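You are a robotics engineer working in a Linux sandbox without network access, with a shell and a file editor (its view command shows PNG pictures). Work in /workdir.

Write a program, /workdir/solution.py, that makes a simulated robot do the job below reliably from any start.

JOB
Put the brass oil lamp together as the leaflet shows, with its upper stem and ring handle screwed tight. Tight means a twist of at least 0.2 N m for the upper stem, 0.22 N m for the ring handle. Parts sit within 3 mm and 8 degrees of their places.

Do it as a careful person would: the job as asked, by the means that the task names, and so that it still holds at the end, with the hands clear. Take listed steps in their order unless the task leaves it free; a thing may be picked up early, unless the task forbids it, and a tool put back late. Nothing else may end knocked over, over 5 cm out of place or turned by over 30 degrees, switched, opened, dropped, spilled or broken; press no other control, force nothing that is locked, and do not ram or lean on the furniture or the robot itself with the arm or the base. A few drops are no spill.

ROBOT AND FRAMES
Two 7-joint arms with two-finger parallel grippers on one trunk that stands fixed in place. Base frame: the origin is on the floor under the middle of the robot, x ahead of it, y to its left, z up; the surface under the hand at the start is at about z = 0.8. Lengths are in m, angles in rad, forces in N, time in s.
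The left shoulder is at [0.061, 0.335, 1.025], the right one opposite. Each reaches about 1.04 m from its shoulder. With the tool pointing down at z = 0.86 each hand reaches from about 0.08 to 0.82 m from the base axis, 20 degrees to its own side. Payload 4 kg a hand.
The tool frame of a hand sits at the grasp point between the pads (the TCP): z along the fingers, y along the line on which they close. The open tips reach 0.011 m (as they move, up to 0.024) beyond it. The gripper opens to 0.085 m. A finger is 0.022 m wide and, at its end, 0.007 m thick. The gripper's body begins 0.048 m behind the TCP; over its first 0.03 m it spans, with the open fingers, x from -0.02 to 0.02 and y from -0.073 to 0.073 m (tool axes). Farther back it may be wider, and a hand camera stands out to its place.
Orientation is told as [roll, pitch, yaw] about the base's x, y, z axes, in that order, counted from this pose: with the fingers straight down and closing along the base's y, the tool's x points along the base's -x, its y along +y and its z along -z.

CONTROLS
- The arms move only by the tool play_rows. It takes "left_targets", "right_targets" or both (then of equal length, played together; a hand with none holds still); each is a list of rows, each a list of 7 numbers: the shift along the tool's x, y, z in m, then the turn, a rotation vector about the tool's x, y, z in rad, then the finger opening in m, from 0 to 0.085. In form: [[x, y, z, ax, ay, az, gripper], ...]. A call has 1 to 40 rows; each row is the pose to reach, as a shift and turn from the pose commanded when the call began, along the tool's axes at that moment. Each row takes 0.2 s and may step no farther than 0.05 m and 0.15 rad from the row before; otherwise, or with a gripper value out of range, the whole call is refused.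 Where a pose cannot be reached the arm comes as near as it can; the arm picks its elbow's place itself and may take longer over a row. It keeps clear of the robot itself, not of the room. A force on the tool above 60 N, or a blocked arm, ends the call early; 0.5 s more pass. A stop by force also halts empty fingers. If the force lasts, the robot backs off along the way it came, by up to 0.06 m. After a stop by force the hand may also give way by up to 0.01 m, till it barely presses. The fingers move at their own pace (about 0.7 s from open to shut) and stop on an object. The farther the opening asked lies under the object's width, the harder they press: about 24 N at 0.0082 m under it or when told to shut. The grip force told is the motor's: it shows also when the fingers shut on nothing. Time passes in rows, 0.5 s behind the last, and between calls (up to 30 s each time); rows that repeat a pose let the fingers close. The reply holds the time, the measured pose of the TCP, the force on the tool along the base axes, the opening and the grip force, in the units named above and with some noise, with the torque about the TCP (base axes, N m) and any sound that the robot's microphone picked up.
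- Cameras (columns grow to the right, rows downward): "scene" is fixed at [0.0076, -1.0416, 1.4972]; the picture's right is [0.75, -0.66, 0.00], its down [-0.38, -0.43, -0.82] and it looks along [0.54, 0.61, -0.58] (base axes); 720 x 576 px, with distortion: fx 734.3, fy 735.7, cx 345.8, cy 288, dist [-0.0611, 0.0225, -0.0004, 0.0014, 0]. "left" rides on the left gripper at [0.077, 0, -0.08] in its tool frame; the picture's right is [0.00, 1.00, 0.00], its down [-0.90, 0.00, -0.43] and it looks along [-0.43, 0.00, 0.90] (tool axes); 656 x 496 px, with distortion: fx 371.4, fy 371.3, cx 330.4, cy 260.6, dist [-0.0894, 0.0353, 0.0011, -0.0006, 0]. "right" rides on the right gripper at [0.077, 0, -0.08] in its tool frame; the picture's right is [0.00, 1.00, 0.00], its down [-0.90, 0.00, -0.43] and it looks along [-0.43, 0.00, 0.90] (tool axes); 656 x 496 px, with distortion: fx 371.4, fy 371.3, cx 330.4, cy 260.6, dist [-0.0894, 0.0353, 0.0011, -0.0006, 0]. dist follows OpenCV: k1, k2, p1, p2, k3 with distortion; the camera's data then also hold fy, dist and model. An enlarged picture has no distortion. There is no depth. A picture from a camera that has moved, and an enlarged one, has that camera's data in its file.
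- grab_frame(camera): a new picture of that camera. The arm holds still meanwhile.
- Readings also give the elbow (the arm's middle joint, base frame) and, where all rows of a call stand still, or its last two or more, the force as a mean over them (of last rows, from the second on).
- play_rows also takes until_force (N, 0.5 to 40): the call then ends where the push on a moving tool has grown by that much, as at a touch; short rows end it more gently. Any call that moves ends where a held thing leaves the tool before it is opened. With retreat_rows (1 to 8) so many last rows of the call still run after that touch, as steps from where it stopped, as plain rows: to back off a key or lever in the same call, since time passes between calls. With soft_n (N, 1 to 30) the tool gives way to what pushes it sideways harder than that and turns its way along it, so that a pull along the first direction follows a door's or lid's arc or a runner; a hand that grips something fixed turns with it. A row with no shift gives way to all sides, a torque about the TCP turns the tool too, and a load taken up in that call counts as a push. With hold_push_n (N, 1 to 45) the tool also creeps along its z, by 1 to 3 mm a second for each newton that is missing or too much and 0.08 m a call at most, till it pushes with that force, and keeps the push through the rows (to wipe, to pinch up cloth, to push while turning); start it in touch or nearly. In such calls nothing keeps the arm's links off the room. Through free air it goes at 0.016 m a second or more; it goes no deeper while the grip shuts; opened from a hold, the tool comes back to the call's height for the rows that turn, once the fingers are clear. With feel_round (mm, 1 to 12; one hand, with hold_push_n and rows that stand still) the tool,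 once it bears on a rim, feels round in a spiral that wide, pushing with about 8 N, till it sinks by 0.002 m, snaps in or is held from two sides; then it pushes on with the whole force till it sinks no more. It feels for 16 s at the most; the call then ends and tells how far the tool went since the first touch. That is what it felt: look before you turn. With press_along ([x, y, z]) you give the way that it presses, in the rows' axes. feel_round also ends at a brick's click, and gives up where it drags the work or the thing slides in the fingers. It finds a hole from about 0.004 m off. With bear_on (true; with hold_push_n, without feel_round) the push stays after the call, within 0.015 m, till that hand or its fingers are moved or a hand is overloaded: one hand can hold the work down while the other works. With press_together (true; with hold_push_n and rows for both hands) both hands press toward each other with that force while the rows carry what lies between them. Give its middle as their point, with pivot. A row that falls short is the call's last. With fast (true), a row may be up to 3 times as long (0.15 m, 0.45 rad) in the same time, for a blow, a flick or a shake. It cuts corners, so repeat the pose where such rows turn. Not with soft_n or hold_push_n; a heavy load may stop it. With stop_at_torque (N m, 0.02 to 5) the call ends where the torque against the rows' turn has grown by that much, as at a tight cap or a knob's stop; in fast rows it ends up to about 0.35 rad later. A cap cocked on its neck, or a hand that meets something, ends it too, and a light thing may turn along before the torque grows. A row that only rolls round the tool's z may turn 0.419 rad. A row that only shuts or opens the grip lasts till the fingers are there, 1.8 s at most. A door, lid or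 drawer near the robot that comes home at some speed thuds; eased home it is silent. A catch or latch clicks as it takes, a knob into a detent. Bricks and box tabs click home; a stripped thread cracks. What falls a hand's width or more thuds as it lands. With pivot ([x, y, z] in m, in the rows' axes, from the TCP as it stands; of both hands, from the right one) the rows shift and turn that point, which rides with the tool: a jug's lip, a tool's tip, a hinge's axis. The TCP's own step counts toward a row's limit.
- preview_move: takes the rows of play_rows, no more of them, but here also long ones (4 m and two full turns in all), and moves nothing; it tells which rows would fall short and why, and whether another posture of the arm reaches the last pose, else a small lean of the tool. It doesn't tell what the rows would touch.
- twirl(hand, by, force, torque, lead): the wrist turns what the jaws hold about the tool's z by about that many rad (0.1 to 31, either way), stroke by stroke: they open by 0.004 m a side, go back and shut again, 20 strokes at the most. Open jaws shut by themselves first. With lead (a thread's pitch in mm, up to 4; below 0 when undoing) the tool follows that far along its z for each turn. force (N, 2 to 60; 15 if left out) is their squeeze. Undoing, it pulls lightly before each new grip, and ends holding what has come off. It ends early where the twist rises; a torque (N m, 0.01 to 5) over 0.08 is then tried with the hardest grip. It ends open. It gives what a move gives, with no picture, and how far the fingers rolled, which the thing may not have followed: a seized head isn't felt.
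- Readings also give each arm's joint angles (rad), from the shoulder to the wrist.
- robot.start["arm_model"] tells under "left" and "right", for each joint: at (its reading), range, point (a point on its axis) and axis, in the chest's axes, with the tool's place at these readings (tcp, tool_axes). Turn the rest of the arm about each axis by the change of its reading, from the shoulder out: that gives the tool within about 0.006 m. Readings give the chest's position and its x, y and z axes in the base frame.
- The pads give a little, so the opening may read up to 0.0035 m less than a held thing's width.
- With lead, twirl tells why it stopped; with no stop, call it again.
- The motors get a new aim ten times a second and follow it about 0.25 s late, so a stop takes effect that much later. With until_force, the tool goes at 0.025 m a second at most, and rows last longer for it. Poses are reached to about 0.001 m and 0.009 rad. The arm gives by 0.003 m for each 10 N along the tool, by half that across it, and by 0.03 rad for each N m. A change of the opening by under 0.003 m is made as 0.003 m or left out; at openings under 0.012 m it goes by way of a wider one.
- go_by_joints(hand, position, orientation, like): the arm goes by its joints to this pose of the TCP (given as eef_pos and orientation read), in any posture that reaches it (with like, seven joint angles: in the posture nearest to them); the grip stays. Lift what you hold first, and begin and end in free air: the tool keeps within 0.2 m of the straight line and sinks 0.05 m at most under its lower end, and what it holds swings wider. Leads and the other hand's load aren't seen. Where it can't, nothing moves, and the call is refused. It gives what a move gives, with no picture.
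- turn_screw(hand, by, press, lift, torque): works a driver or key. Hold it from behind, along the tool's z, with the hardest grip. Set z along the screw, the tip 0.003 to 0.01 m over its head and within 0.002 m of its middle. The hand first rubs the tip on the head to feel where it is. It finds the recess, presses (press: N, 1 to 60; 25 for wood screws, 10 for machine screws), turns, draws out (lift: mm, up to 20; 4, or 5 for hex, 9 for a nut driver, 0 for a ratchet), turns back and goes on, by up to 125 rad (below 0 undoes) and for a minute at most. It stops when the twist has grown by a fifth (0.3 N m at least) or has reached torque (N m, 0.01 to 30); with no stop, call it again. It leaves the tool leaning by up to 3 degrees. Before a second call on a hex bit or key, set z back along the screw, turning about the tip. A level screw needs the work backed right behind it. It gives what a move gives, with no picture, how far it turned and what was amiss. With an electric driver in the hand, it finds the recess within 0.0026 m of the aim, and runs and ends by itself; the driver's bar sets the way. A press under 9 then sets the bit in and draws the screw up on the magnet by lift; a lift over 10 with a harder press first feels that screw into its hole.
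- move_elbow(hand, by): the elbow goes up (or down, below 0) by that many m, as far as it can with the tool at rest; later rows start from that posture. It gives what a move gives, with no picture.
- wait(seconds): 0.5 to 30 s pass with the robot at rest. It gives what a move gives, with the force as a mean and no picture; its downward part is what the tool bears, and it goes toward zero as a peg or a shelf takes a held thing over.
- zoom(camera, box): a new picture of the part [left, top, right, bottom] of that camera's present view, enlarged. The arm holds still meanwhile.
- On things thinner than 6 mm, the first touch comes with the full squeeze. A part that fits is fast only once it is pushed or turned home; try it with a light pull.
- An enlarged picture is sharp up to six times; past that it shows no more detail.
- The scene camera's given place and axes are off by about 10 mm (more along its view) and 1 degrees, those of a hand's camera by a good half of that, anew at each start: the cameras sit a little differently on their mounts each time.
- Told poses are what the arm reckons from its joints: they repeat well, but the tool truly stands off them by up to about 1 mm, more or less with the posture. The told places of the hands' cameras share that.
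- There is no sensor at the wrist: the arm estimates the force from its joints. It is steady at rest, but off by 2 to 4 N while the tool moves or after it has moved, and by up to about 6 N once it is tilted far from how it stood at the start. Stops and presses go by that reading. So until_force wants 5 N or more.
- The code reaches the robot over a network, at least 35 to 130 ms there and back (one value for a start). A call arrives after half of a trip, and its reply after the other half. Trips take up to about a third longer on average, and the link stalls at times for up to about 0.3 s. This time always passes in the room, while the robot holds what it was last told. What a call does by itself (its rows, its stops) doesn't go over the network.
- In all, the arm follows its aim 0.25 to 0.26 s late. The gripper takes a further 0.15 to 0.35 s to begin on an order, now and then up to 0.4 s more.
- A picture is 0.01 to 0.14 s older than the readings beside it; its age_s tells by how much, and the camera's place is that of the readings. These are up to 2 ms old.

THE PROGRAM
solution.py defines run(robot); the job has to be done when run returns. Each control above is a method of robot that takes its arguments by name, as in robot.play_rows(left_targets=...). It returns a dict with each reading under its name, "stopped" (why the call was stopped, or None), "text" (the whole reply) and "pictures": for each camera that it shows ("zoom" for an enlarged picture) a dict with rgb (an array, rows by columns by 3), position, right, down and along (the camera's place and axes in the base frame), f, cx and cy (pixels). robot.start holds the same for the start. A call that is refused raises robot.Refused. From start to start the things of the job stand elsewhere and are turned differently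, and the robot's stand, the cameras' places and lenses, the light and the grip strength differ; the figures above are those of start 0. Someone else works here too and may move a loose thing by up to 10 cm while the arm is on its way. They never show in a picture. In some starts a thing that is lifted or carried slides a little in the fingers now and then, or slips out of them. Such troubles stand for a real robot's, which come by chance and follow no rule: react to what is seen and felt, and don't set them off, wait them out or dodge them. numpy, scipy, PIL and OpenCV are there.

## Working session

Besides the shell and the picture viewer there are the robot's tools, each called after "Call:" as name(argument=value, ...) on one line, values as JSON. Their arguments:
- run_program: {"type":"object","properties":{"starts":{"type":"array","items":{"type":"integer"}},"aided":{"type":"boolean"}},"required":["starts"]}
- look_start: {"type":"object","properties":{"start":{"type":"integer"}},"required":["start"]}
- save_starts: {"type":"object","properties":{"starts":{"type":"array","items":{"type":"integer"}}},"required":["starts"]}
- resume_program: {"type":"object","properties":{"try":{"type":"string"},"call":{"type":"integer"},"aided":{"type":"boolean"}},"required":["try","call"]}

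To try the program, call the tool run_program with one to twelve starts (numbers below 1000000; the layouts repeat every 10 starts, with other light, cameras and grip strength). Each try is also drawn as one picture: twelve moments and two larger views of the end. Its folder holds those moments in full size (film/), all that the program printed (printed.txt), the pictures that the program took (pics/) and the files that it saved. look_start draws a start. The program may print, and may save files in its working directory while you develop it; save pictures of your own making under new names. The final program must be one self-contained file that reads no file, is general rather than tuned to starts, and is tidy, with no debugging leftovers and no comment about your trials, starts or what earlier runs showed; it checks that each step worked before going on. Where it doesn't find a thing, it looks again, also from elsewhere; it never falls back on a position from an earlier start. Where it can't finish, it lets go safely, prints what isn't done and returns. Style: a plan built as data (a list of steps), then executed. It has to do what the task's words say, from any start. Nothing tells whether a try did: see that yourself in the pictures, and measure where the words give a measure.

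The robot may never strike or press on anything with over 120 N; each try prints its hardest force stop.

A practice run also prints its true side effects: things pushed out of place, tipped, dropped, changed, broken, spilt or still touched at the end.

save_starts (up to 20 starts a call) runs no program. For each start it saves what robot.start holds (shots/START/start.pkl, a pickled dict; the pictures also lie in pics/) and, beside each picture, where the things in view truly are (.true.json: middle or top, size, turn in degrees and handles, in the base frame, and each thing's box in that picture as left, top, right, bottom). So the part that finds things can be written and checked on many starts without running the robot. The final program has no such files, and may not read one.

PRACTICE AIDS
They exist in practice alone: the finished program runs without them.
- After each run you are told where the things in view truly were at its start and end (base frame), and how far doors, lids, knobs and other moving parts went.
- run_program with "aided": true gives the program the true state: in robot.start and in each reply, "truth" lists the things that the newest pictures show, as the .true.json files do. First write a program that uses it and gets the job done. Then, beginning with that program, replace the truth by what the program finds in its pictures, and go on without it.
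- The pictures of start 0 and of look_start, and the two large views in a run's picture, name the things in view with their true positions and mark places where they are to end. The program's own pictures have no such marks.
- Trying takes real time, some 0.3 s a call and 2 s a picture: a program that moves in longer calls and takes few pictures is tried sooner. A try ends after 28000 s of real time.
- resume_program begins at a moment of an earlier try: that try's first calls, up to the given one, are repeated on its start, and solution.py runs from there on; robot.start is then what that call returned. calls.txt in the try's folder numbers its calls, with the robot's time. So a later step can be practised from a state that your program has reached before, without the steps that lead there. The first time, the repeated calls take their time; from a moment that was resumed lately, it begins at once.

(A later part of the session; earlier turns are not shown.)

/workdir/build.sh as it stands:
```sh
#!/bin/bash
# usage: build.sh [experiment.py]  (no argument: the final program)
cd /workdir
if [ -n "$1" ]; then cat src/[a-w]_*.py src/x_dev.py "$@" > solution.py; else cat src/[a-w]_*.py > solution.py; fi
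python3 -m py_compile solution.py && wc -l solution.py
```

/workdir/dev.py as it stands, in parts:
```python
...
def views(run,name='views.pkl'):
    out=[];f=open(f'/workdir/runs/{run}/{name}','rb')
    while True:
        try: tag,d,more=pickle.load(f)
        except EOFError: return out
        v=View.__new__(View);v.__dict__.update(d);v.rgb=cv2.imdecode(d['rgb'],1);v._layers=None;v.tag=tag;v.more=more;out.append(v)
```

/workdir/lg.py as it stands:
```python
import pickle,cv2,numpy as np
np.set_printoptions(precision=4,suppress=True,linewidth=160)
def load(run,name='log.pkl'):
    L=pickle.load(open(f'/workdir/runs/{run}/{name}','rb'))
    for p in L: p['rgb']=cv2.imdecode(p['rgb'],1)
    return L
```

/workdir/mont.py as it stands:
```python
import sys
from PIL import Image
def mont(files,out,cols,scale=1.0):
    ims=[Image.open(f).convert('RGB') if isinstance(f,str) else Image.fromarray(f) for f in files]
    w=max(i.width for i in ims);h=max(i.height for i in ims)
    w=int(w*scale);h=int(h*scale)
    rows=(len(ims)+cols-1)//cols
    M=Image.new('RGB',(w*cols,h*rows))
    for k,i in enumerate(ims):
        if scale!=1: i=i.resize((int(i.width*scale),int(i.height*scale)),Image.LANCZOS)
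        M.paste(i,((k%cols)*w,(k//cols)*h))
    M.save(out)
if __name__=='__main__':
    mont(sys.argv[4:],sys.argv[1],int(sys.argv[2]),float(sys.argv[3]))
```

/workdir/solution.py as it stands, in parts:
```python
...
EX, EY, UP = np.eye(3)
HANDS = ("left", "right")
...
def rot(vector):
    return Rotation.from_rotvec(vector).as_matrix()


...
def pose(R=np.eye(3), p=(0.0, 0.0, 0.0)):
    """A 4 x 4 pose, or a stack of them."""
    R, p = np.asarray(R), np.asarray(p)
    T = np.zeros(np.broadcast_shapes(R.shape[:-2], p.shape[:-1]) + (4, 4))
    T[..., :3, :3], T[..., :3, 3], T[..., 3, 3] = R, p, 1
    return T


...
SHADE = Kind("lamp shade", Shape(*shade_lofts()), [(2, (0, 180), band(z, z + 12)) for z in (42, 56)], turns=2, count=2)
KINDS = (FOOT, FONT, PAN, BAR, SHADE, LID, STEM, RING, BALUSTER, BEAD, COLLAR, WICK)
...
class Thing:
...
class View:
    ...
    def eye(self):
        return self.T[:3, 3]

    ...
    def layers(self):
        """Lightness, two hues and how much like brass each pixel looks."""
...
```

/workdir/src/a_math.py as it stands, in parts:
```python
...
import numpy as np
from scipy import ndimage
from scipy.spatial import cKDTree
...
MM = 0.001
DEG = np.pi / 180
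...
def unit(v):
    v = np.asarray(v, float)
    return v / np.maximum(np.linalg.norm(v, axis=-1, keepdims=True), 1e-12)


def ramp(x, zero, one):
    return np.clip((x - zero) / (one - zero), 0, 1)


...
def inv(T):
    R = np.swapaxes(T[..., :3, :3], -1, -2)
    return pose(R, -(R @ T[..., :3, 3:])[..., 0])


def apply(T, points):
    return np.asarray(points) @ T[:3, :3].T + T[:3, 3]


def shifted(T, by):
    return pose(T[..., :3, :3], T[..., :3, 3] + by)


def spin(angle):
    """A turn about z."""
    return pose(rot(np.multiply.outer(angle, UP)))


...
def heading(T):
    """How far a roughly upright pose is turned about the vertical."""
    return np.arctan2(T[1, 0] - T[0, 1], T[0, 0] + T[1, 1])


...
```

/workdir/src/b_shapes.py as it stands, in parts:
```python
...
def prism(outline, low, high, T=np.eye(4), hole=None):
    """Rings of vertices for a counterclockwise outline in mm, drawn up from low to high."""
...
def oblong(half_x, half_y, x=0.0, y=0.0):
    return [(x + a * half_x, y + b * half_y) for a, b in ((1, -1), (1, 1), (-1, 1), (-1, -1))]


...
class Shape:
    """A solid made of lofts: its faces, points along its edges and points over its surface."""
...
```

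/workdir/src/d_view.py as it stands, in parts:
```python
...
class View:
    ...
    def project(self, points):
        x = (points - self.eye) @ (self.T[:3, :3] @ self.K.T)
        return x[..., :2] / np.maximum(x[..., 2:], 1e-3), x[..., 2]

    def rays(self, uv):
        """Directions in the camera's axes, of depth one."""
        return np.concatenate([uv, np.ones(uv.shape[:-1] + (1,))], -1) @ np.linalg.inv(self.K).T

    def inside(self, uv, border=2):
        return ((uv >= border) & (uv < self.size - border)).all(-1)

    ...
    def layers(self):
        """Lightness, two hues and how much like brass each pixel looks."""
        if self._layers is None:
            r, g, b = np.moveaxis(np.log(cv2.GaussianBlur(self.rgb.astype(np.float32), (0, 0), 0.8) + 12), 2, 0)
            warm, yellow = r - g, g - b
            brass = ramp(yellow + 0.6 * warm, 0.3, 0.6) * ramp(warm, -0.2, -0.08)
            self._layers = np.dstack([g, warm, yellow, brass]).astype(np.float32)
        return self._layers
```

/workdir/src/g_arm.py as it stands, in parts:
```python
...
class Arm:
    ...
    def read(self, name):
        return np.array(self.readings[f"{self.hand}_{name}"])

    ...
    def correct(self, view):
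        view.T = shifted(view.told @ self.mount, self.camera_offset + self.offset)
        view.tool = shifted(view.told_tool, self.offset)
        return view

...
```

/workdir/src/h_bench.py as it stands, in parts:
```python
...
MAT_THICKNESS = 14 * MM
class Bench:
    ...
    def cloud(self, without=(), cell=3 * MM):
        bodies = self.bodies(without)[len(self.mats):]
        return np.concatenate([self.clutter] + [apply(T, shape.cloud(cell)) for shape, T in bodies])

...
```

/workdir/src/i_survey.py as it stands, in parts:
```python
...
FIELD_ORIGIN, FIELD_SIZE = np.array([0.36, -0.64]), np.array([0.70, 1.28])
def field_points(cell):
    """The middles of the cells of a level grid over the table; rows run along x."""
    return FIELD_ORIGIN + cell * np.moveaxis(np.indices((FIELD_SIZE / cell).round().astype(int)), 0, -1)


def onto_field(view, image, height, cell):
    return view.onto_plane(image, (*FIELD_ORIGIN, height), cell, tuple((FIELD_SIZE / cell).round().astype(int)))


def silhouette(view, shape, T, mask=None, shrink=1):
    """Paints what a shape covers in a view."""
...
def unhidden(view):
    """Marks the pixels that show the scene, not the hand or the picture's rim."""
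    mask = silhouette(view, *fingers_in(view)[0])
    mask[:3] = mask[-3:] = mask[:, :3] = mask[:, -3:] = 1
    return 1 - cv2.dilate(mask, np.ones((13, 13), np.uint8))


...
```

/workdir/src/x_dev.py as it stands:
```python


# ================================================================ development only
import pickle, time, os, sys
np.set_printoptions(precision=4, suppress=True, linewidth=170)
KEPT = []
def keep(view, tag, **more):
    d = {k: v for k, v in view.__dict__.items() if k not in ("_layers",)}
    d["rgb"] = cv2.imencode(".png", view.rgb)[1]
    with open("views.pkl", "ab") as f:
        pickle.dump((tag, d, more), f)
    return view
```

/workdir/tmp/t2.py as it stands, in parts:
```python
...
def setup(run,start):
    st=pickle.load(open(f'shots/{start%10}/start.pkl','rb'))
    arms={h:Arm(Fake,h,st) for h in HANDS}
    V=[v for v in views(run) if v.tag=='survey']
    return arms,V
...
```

View /workdir/tmp/a.png

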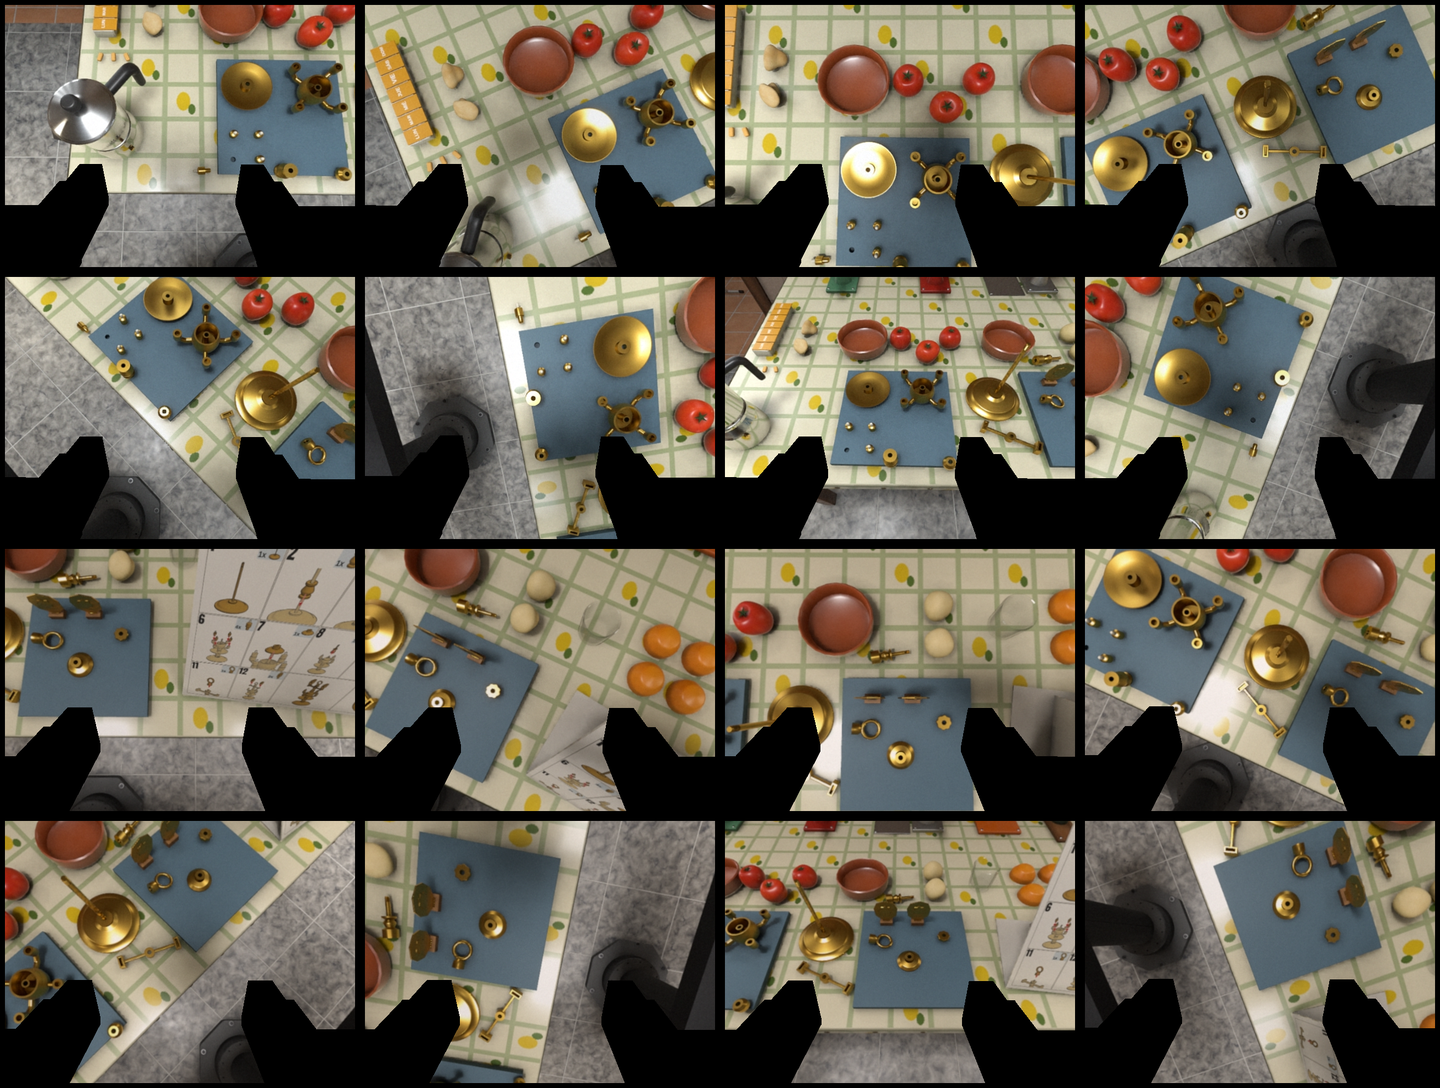

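```bash
cd /workdir && cat >> src/i_survey.py <<'E'


def find_mats(views, table, cell=2 * MM):
    """The blue mats as (shape, pose)."""
    blue = shown = 0
    for view in views:
        r, g, b = np.moveaxis(np.log(cv2.blur(view.rgb, (3, 3)) + np.float32(12)), 2, 0)
        free = unhidden(view)
        blue = blue + onto_field(view, ramp(b - r, 0.12, 0.28).astype(np.float32) * free, table + MAT_THICKNESS, cell)
        shown = shown + onto_field(view, free.astype(np.float32), table + MAT_THICKNESS, cell)
    mask = cv2.morphologyEx((blue > 0.65 * shown + 0.5).astype(np.uint8), cv2.MORPH_OPEN, np.ones((3, 3)))
    count, labels, stats, _ = cv2.connectedComponentsWithStats(mask)
    mats = []
    for k in np.nonzero(stats[1:, cv2.CC_STAT_AREA] * cell ** 2 > 0.01)[0] + 1:
        middle, size, angle = cv2.minAreaRect((field_points(cell)[labels == k] / MM).astype(np.float32))
        shape = Shape(prism(oblong(size[0] / 2 + 0.5, size[1] / 2 + 0.5), 0, MAT_THICKNESS / MM))
        mats.append((shape, shifted(spin(angle * DEG), (middle[0] * MM, middle[1] * MM, table))))
    return mats


def stereo_points(a, b):
    """Where in the room each pixel of a pair of views lies, and its colour; NaN where the pair doesn't tell."""
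    if (inv(a.T) @ b.T)[0, 3] < 0:
        a, b = b, a
    x = unit(b.eye - a.eye)
    y = unit(np.cross(a.T[:3, 2], x))
    R = np.stack([x, y, np.cross(x, y)], 1)

    def level(view, image):
        return cv2.warpPerspective(image, a.K @ R.T @ view.T[:3, :3] @ np.linalg.inv(view.K), tuple(view.size))

    def detail(view):
        grey = np.log(cv2.GaussianBlur(view.rgb.sum(2, dtype=np.float32), (0, 0), 0.8) + 30)
        return level(view, np.clip(128 + 250 * (grey - cv2.GaussianBlur(grey, (0, 0), 6)), 0, 255).astype(np.uint8))

    matcher = cv2.StereoSGBM_create(4, 112, 7, 400, 3000, 1, 31, 12, 150, 1)
    left, right = (np.pad(detail(view), ((0, 0), (116, 0)), constant_values=128) for view in (a, b))
    shift = matcher.compute(left, right)[:, 116:].astype(np.float32) / 16
    grid = np.moveaxis(np.indices(shift.shape, np.float32)[::-1], 0, -1)
    textured = cv2.blur(np.abs(cv2.Sobel(left[:, 116:], cv2.CV_32F, 1, 0)), (9, 9)) > 22
    in_both = level(a, unhidden(a)) & cv2.remap(level(b, unhidden(b)), grid[..., 0] - shift, grid[..., 1], cv2.INTER_NEAREST)
    depth = np.where((shift > 4) & textured & (in_both > 0), a.K[0, 0] * np.linalg.norm(b.eye - a.eye) / shift, np.nan)
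    return (a.eye + (a.rays(grid[::2, ::2]) * depth[::2, ::2, None]) @ R.T).reshape(-1, 3)


def find_relief(views, table, cell=0.01):
    """The heights that pairs of views show over a grid, and the place of the table's front edge."""
    shape = (*(FIELD_SIZE / cell).round().astype(int), 40)
    hits, passed = np.zeros((2, *shape), np.int16)
    level = np.zeros(shape[:2], np.int16)
    voxels = np.r_[FIELD_ORIGIN, table] + cell * (np.indices(shape).reshape(3, -1).T + 0.5)
    for a, b in zip(views[::2], views[1::2]):
        points = stereo_points(a, b)
        points = points[np.isfinite(points[:, 0])]
        counts = np.histogramdd(points, shape, [(low, low + n * cell) for low, n in zip((*FIELD_ORIGIN, table), shape)])[0]
        hits += ndimage.maximum_filter(counts >= 5, 3)
        uv, depth = a.project(points)
        nearest = np.full(a.size // 4 + 1, np.inf)
        np.minimum.at(nearest, tuple((uv[a.inside(uv)] // 4).astype(int).T), depth[a.inside(uv)])
        nearest = ndimage.minimum_filter(nearest, 3)
        uv, depth = a.project(voxels)
        behind = nearest[tuple(np.clip(uv // 4, 0, a.size // 4).astype(int).T)]
        passed += (a.inside(uv) & np.isfinite(behind) & (behind > depth + 0.025)).reshape(shape)
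    solid = ndimage.binary_erosion((hits >= 2) & (hits > 2 * passed), np.ones((3, 3, 3)), border_value=1)
    return np.where(solid.any(2), (40 - solid[..., ::-1].argmax(2)) * cell, 0)
E
cat > tmp/t3.py <<'E'
from tmp.t2 import *
def calibrated(run,s):
    arms,V=setup(run,s); z,c=pickle.load(open(f'tmp/cal{s}.pkl','rb'))
    for h,a in arms.items(): a.mount,a.offset,a.camera_offset=c[h]
    for v in V: arms[v.hand].correct(v)
    return arms,V,z
def ortho(V,z,cell=.002):
    S=np.array([np.where(onto_field(v,unhidden(v),z,cell)[...,None]>0,onto_field(v,v.rgb,z,cell).astype(np.float32),np.nan) for v in V])
    return np.nan_to_num(np.nanmedian(S,0)).astype(np.uint8)
if __name__=='__main__':
  import warnings;warnings.simplefilter('ignore')
  ims=[]
  for run,s in (('009_start0',0),('009_start7',7),('009_start2',2)):
    arms,V,z=calibrated(run,s);t=time.time()
    mats=find_mats(V[::2],z);print([(m.high.round(4),T[:3,3].round(4),np.degrees(heading(T)).round(1)) for m,T in mats],time.time()-t)
    t=time.time();H=find_relief(V,z);print(time.time()-t)
    o=ortho(V[::2],z+.014)
    for m,T in mats:
        c=(apply(T,np.c_[np.array(oblong(*m.high[:2])),np.zeros(4)])[:,:2]-FIELD_ORIGIN)/.002
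        cv2.polylines(o,[c[:,::-1].round().astype(np.int32)],True,(255,0,0),1)
    h=cv2.applyColorMap(np.clip(np.sqrt(H/.3)*255,0,255).astype(np.uint8),cv2.COLORMAP_TURBO)[...,::-1]
    ims+=[o[::-1,::-1],cv2.resize(h,None,fx=5,fy=5,interpolation=0)[::-1,::-1]]
  mont([np.ascontiguousarray(i) for i in ims],'tmp/a.png',2,1)
E
python3 -m tmp.t3
```

```text
[(array([0.1215, 0.1215, 0.014 ]), array([ 0.615 , -0.285 ,  0.8006]), np.float64(0.0)), (array([0.1215, 0.1265, 0.014 ]), array([0.615 , 0.17  , 0.8006]), np.float64(0.0))] 0.1443009376525879
3.158245086669922
[(array([0.1285, 0.1225, 0.014 ]), array([0.664 , 0.22  , 0.8005]), np.float64(90.0)), (array([0.1225, 0.1225, 0.014 ]), array([ 0.672 , -0.234 ,  0.8005]), np.float64(90.0))] 0.1015622615814209
4.003826141357422
[(array([0.1205, 0.1205, 0.014 ]), array([ 0.662 , -0.236 ,  0.8005]), np.float64(90.0)), (array([0.1275, 0.1035, 0.014 ]), array([0.643 , 0.209 , 0.8005]), np.float64(90.0))] 0.1567375659942627
4.236196517944336
```

View /workdir/tmp/a.png

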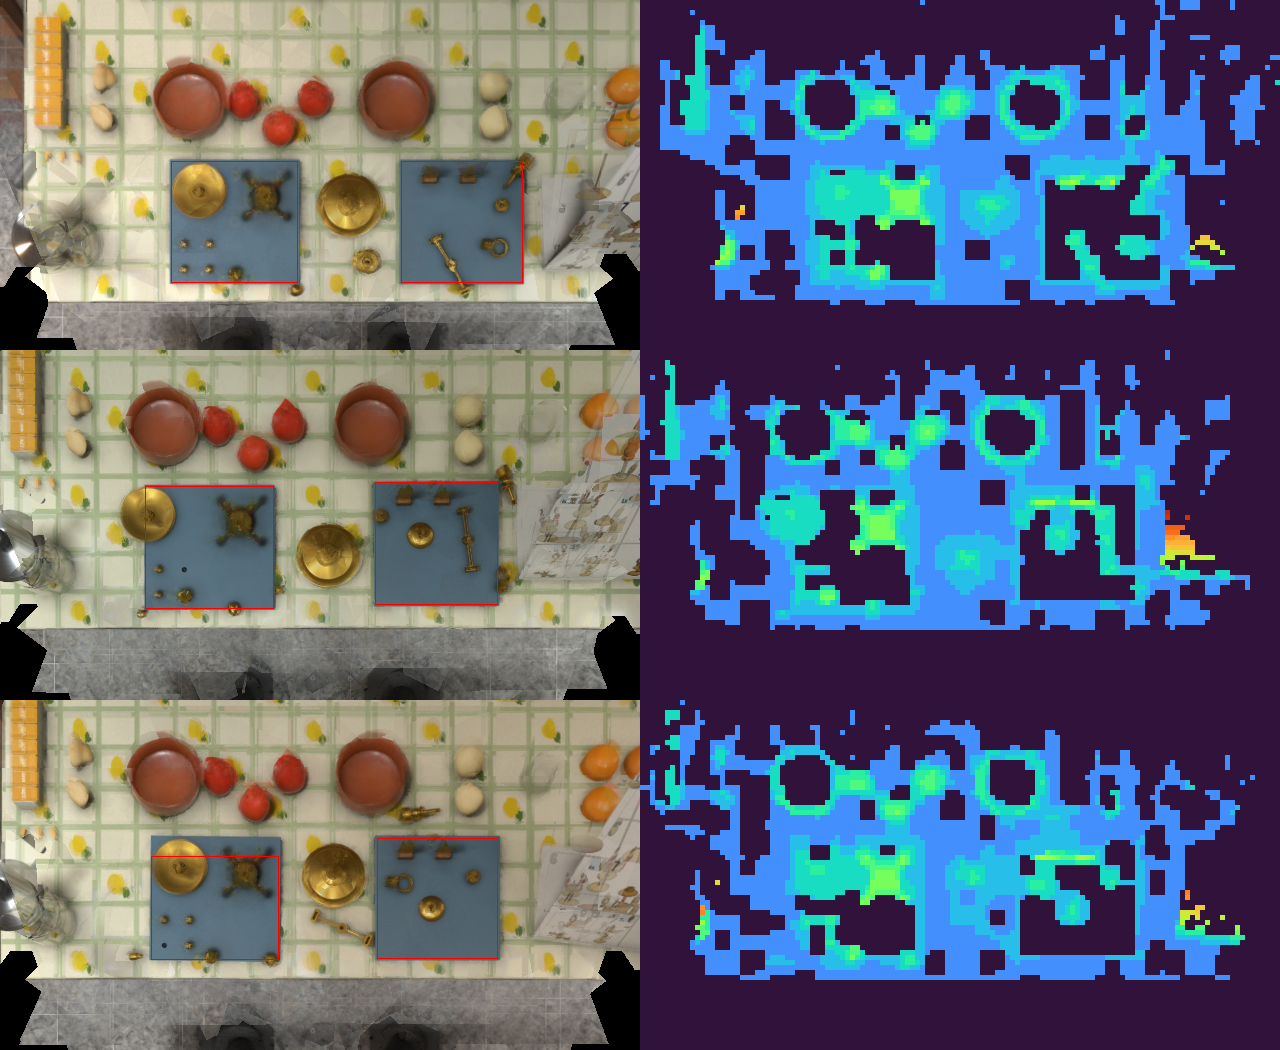

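```bash
cd /workdir && python3 - <<'E'
from dev import *
V=views('009_start7')
mont([V[i].rgb for i in (16,18,20,28)],'tmp/a.png',2,.9)
E
```

```text
(no output)
```

View /workdir/tmp/a.png

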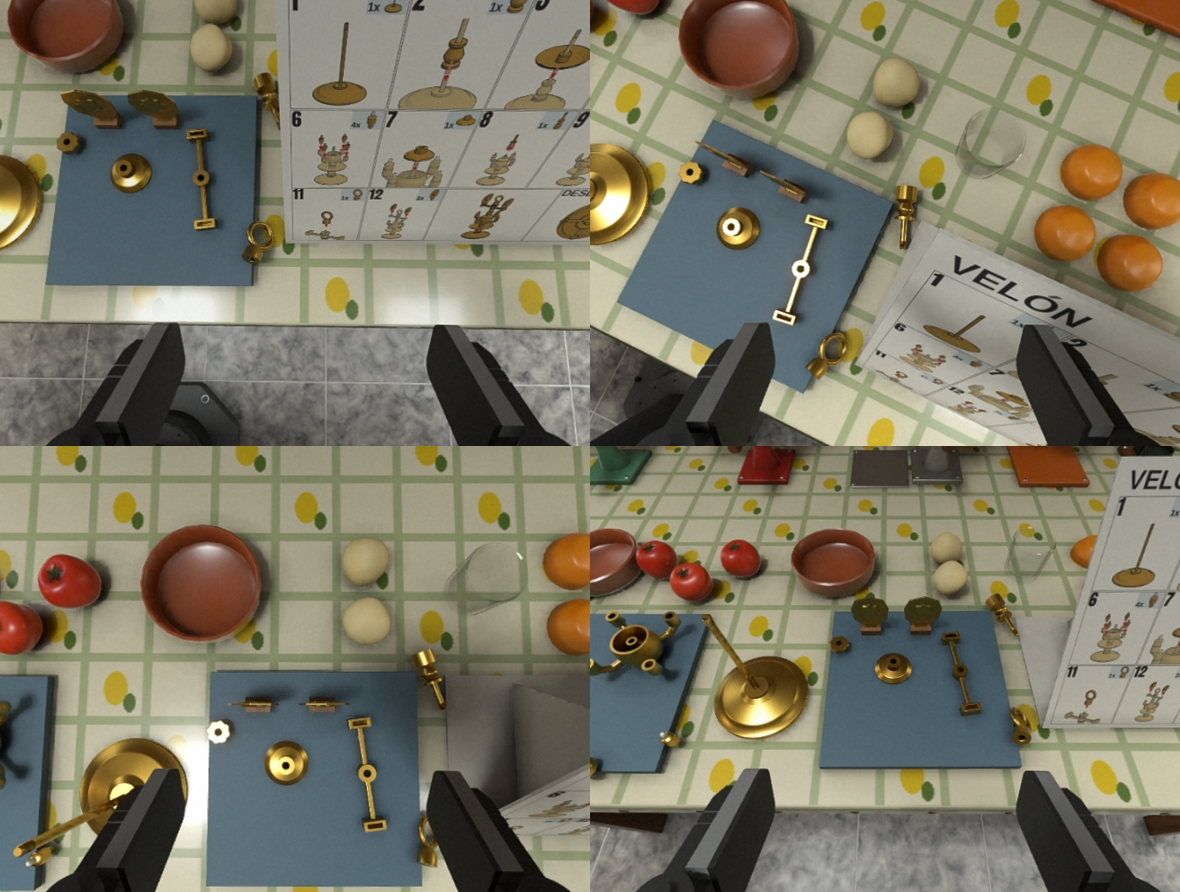

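```bash
cd /workdir && python3 - <<'E'
s=open('src/i_survey.py').read()
a=s.index('def find_relief')
s=s[:a]+'''def find_edge(clouds, table):
    """The table's front edge, as the slope and offset of x over y."""
    points = np.concatenate([cloud[np.abs(cloud[:, 2] - table) < 5 * MM] for cloud in clouds])
    bands = np.arange(-0.3, 0.31, 0.1)
    fronts = [np.percentile(np.r_[points[np.abs(points[:, 1] - y) < 0.05, 0], 0.6], 2) for y in bands]
    return tuple(stats.theilslopes(fronts, bands)[:2])


def find_relief(views, clouds, table, cell=0.01):
    """The height of whatever stands on the table, over a grid."""
    shape = (*(FIELD_SIZE / cell).round().astype(int), 40)
    corner = np.r_[FIELD_ORIGIN, table]
    hits, passed = np.zeros((2, *shape), np.int8)
    for points in clouds:
        hits += np.histogramdd(points, shape, np.c_[corner, corner + cell * np.array(shape)])[0] >= 5
    hits = np.where(hits > 0, ndimage.maximum_filter(hits, 3), 0)
    voxels = corner + cell * (np.argwhere(hits) + 0.5)
    for view, points in zip(views, clouds):
        uv, depth = view.project(points)
        nearest = np.full(view.size // 4 + 1, np.inf)
        np.minimum.at(nearest, tuple((uv[view.inside(uv)] // 4).astype(int).T), depth[view.inside(uv)])
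        uv, depth = view.project(voxels)
        behind = ndimage.minimum_filter(nearest, 4)[tuple(np.clip(uv // 4, 0, view.size // 4).astype(int).T)]
        passed[hits > 0] += view.inside(uv) & np.isfinite(behind) & (behind > depth + 0.025)
    solid = hits > 2 * passed
    labels = ndimage.label(ndimage.binary_dilation(solid, np.ones((3, 3, 3))))[0]
    solid &= (np.bincount(labels[solid], minlength=labels.max() + 1) >= 12)[labels]
    return ndimage.grey_closing(np.where(solid.any(2), (39.5 - solid[..., ::-1].argmax(2)) * cell, 0), 3)
'''
s=s.replace('''    return (a.eye + (a.rays(grid[::2, ::2]) * depth[::2, ::2, None]) @ R.T).reshape(-1, 3)''','''    known = (shift > 4) & textured & (in_both > 0) & (grid % 2 == 0).all(-1)
    depth = a.K[0, 0] * np.linalg.norm(b.eye - a.eye) / shift[known]
    return (a.eye + (a.rays(grid[known]) * depth[:, None]) @ R.T).astype(np.float32)''')
s=s.replace('''    depth = np.where((shift > 4) & textured & (in_both > 0), a.K[0, 0] * np.linalg.norm(b.eye - a.eye) / shift, np.nan)
''','')
s=s.replace('"""Where in the room each pixel of a pair of views lies, and its colour; NaN where the pair doesn\'t tell."""','"""The points of the room that two views, side by side, both show."""')
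s=s.replace('''    count, labels, stats, _ = cv2.connectedComponentsWithStats(mask)
    mats = []
    for k in np.nonzero(stats[1:, cv2.CC_STAT_AREA] * cell ** 2 > 0.01)[0] + 1:
''','''    labels = ndimage.label(cv2.dilate(mask, np.ones((13, 13))))[0] * mask
    mats = []
    for k in np.nonzero(np.bincount(labels.ravel())[1:] * cell ** 2 > 0.01)[0] + 1:
''')
s=s.replace('size[0] / 2 + 0.5, size[1] / 2 + 0.5','size[0] / 2 - 0.5, size[1] / 2 - 0.5')
open('src/i_survey.py','w').write(s)
s=open('src/a_math.py').read().replace('from scipy import ndimage','from scipy import ndimage, stats');open('src/a_math.py','w').write(s)
s=open('tmp/t3.py').read().replace('H=find_relief(V,z)','C=[stereo_points(a,b) for a,b in zip(V[::2],V[1::2])];print(find_edge(C,z));H=find_relief(V[::2],C,z)');open('tmp/t3.py','w').write(s)
E
python3 -m tmp.t3
```

```text
[(array([0.1205, 0.1205, 0.014 ]), array([ 0.615 , -0.285 ,  0.8006]), np.float64(0.0)), (array([0.1205, 0.1255, 0.014 ]), array([0.615 , 0.17  , 0.8006]), np.float64(0.0))] 0.15679240226745605
(np.float64(0.0004485994577407837), np.float64(0.4491755962371826))
2.7818474769592285
[(array([0.1275, 0.1215, 0.014 ]), array([0.664 , 0.22  , 0.8005]), np.float64(90.0)), (array([0.1215, 0.1215, 0.014 ]), array([ 0.672 , -0.234 ,  0.8005]), np.float64(90.0))] 0.14017748832702637
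(np.float64(0.0010176002979278562), np.float64(0.4987001121044159))
2.7177462577819824
[(array([0.1265, 0.1205, 0.014 ]), array([0.661 , 0.209 , 0.8005]), np.float64(90.0)), (array([0.1195, 0.1195, 0.014 ]), array([ 0.662 , -0.236 ,  0.8005]), np.float64(90.0))] 0.14557623863220215
(np.float64(0.0032573938369750977), np.float64(0.49613240361213684))
2.7825820446014404
```

View /workdir/tmp/a.png

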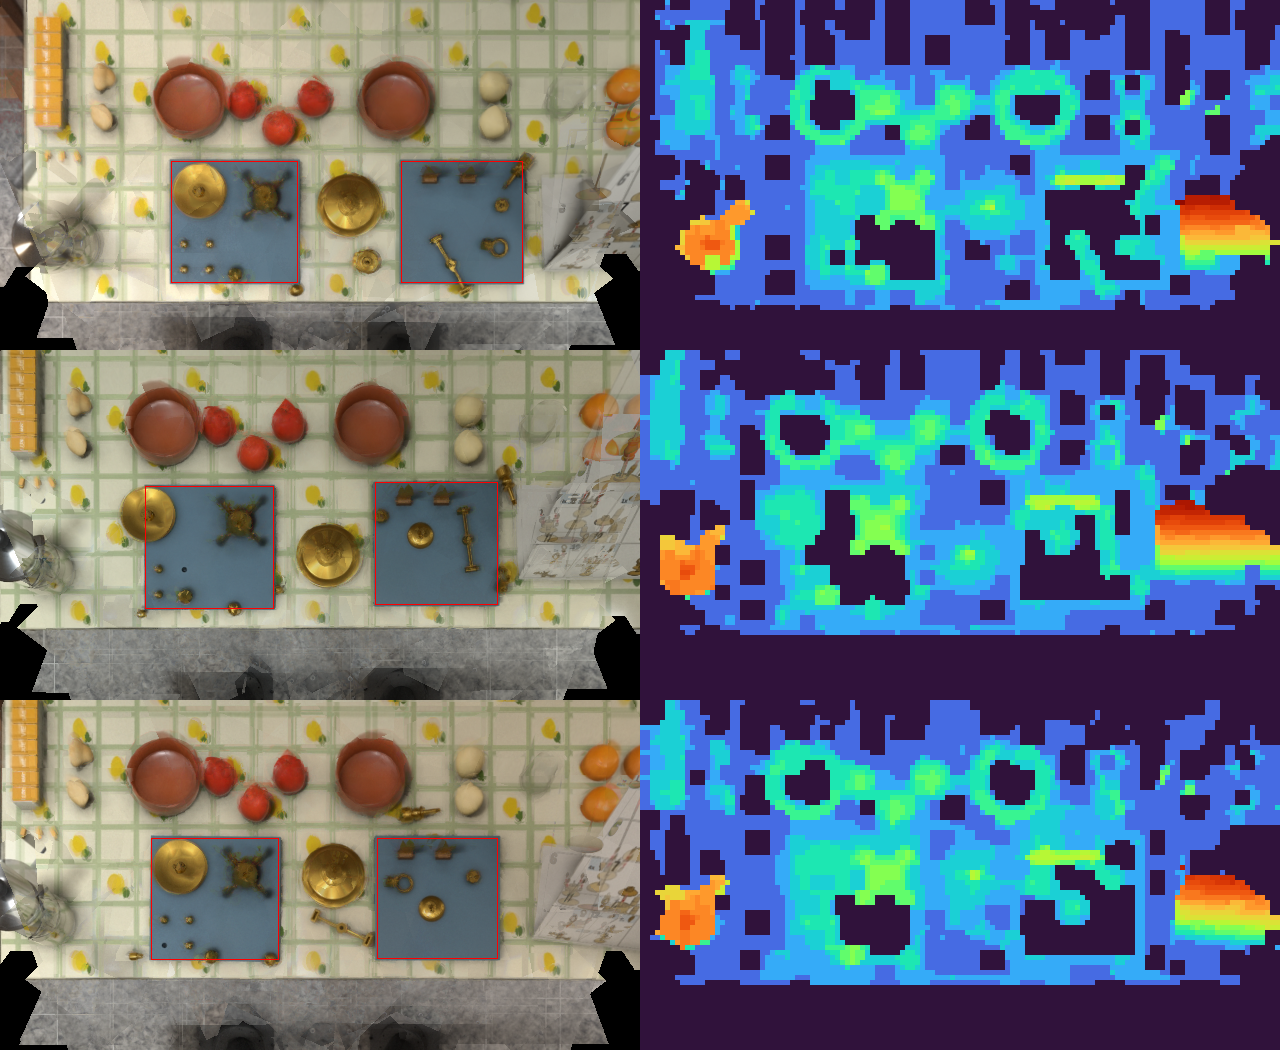

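```bash
cd /workdir
cat >> dev.py <<'E'
KIND={k.name:k for k in KINDS}
def truth(start):
    d={}
    for c in ('scene','left','right'):
        for t in json.load(open(f'/workdir/shots/{start%10}/pics/000_{c}.true.json'))['things']: d[(t['name'],tuple(t['centre']))]=t
    return [t for t in d.values() if t['name'] in KIND]
def truth_thing(t):
    k=KIND[t['name']];R=rot(UP*t['yaw']*DEG)
    return Thing(k,pose(R,np.array(t['centre'])-R@k.shape.middle))
E
cat > tmp/t4.py <<'E'
from tmp.t3 import *
ims=[]
for run,s in (('009_start0',0),('009_start7',7),('009_start2',2)):
    arms,V,z=calibrated(run,s); TT=truth(s)
    C=[stereo_points(a,b) for a,b in zip(V[::2],V[1::2])];print('top',find_relief(V[::2],C,z).max())
    for h in HANDS:
        F=[];B=[];S=[];W=[]
        for v in V[::2]:
            if v.hand!=h: continue
            m=np.zeros((496,656),np.uint8);a=m.copy();sh=m.copy()
            for t in TT:
                th=truth_thing(t)
                if t['tilt']==0: silhouette(v,*th.body,sh if th.kind is SHADE else m)
                else: cv2.circle(a,tuple(v.project(th.middle)[0].astype(int).tolist()),50,1,-1)
            a=cv2.dilate(a|m|sh,np.ones((11,11)));m=cv2.erode(m,np.ones((3,3)));sh=cv2.erode(sh,np.ones((3,3)));u=unhidden(v)>0
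            d=v.rays(np.moveaxis(np.indices((496,656))[::-1],0,-1).astype(float))@v.T[:3,:3].T;P=v.eye+d*((.8-v.eye[2])/d[...,2:])
            on=(P[...,0]>.5)&(P[...,0]<.83)&(abs(P[...,1])<.4)
            L=v.layers[...,:3];F.append(L[(m>0)&u]);B.append(L[(a==0)&u&on]);S.append(L[(sh>0)&u])
            print(np.percentile(L[u&on][:,0],80).round(2),end=' ')
        F,B,S=map(np.concatenate,(F,B,S))
        w=np.median(B[(B[:,0]>np.percentile(B[:,0],70))],0);print(run,h,w)
        def hist(X,i,j,rng): 
            H=np.histogram2d(X[:,i],X[:,j],120,rng)[0];return np.clip(np.log1p(H/len(X)*3e4)/5,0,1)
        for i,j,rng in ((1,2,[(-.7,.9),(-.6,2)]),(0,2,[(-2.5,.7),(-.6,2)])):
            im=np.dstack([hist(X-w,i,j,rng) for X in (F,B,S)])[::-1]
            ims.append(cv2.resize((im*255).astype(np.uint8),None,fx=2.6,fy=2.6,interpolation=0))
mont(ims,'tmp/a.png',4)
E
python3 -m tmp.t4
```

```text
top 0.28500000000000003
5.38 5.39 5.4 5.19 5.41 5.45 5.32 5.22 009_start0 left [5.406  0.0388 0.1309]
5.13 5.22 5.12 5.15 5.18 5.16 5.15 5.28 009_start0 right [5.2474 0.0209 0.1311]
top 0.265
5.17 5.24 5.22 5.17 5.24 5.23 5.22 5.23 009_start7 left [5.2816 0.0006 0.1264]
5.14 5.22 5.15 5.22 5.21 5.15 5.18 5.21 009_start7 right [5.2713 0.0204 0.1411]
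top 0.255
5.25 5.24 5.26 5.14 5.25 5.34 5.29 5.24 009_start2 left [5.3201 0.0204 0.129 ]
5.07 5.11 5.11 5.22 5.16 5.13 5.12 5.14 009_start2 right [5.2301 0.0589 0.146 ]
```

View /workdir/tmp/a.png

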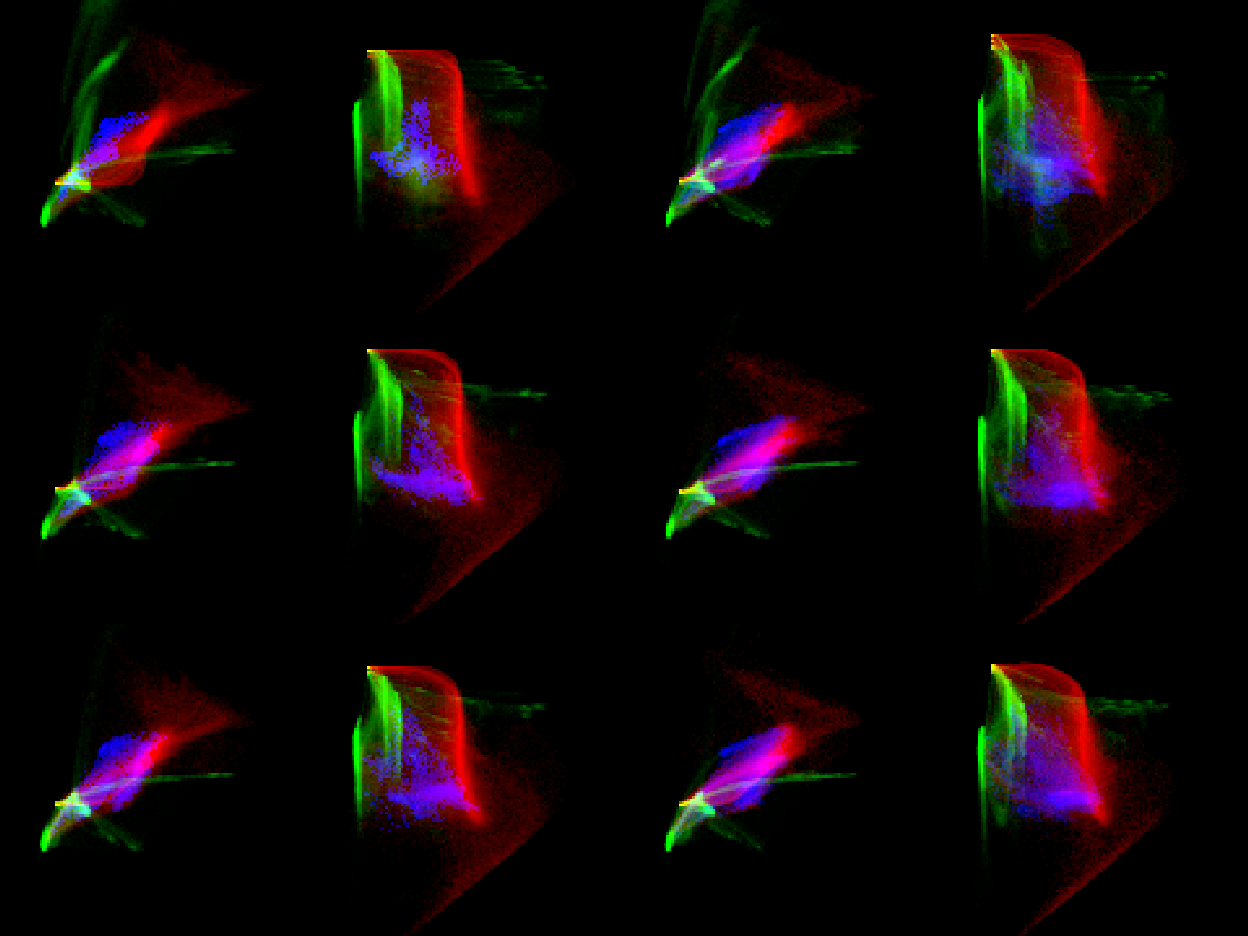

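```bash
cd /workdir && python3 - <<'E'
s=open('src/d_view.py').read()
s=s.replace('''            brass = ramp(yellow + 0.6 * warm, 0.3, 0.6) * ramp(warm, -0.2, -0.08)
''','''            glint, dark = ramp(r, 5.5, 5.57), ramp(g, 4.6, 3.9)
            print_like = ramp(g, 4.6, 4.85) * ramp(warm - 0.1 * yellow, 0.13, 0.07) * (1 - glint)
            brass = ramp(yellow + 0.14 * dark, 0.3, 0.46) * ramp(warm + 0.06 * dark, -0.06, 0.0)
            brass *= ramp(warm - 0.5 * yellow, 0.26, 0.14) * (1 - print_like)
''')
open('src/d_view.py','w').write(s)
E
cat > src/j_find.py <<'E'


# ---------------------------------------------------------------- finding parts

class Hull:
    """How much each bit of space over the table looks like brass from all sides."""
    CELL = 2.5 * MM

    def __init__(self, views, table, hidden=()):
        heights = table + self.CELL * (np.arange(38) + 0.5)
        self.corner = np.r_[FIELD_ORIGIN, heights[0]]
        total = np.zeros((len(heights), *field_points(self.CELL).shape), np.float32)
        for view in views:
            shown = unhidden(view)
            for body in hidden:
                shown &= 1 - cv2.dilate(silhouette(view, *body), np.ones((5, 5)))
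            image = np.dstack([view.layers[..., 3] * shown, shown]).astype(np.float32)
            view.forget()
            for layer, z in zip(total, heights):
                layer += onto_field(view, image, z, self.CELL)
        self.brass = np.ascontiguousarray(np.moveaxis(total[..., 0] / np.maximum(total[..., 1], 2.5), 0, -1))
E
cat >> src/d_view.py <<'E'

    def forget(self):
        self._layers = None
E
cat > tmp/t5.py <<'E'
from tmp.t3 import *
ims=[]
for run,s in (('009_start0',0),('009_start7',7),('009_start2',2)):
    arms,V,z=calibrated(run,s);t=time.time()
    H=Hull(V[::2],z);print(time.time()-t)
    b=H.brass[30:220,60:460]
    hh=np.where((b>.7).any(2),38-(b>.7)[...,::-1].argmax(2),0)
    for im in (np.dstack([b[...,3:].max(2)**2*255]*3),cv2.applyColorMap((hh*6.7).astype(np.uint8),cv2.COLORMAP_TURBO)[...,::-1]):
        ims.append(cv2.resize(np.ascontiguousarray(im[::-1,::-1]).astype(np.uint8),None,fx=1.7,fy=1.7))
ims+=[np.dstack([V[i].layers[:323,:,3]*255]*3).astype(np.uint8) for i in (12,22)]
mont(ims,'tmp/a.png',2)
E
python3 -m tmp.t5
```

```text
2.6497464179992676
2.4668829441070557
2.448976516723633
```

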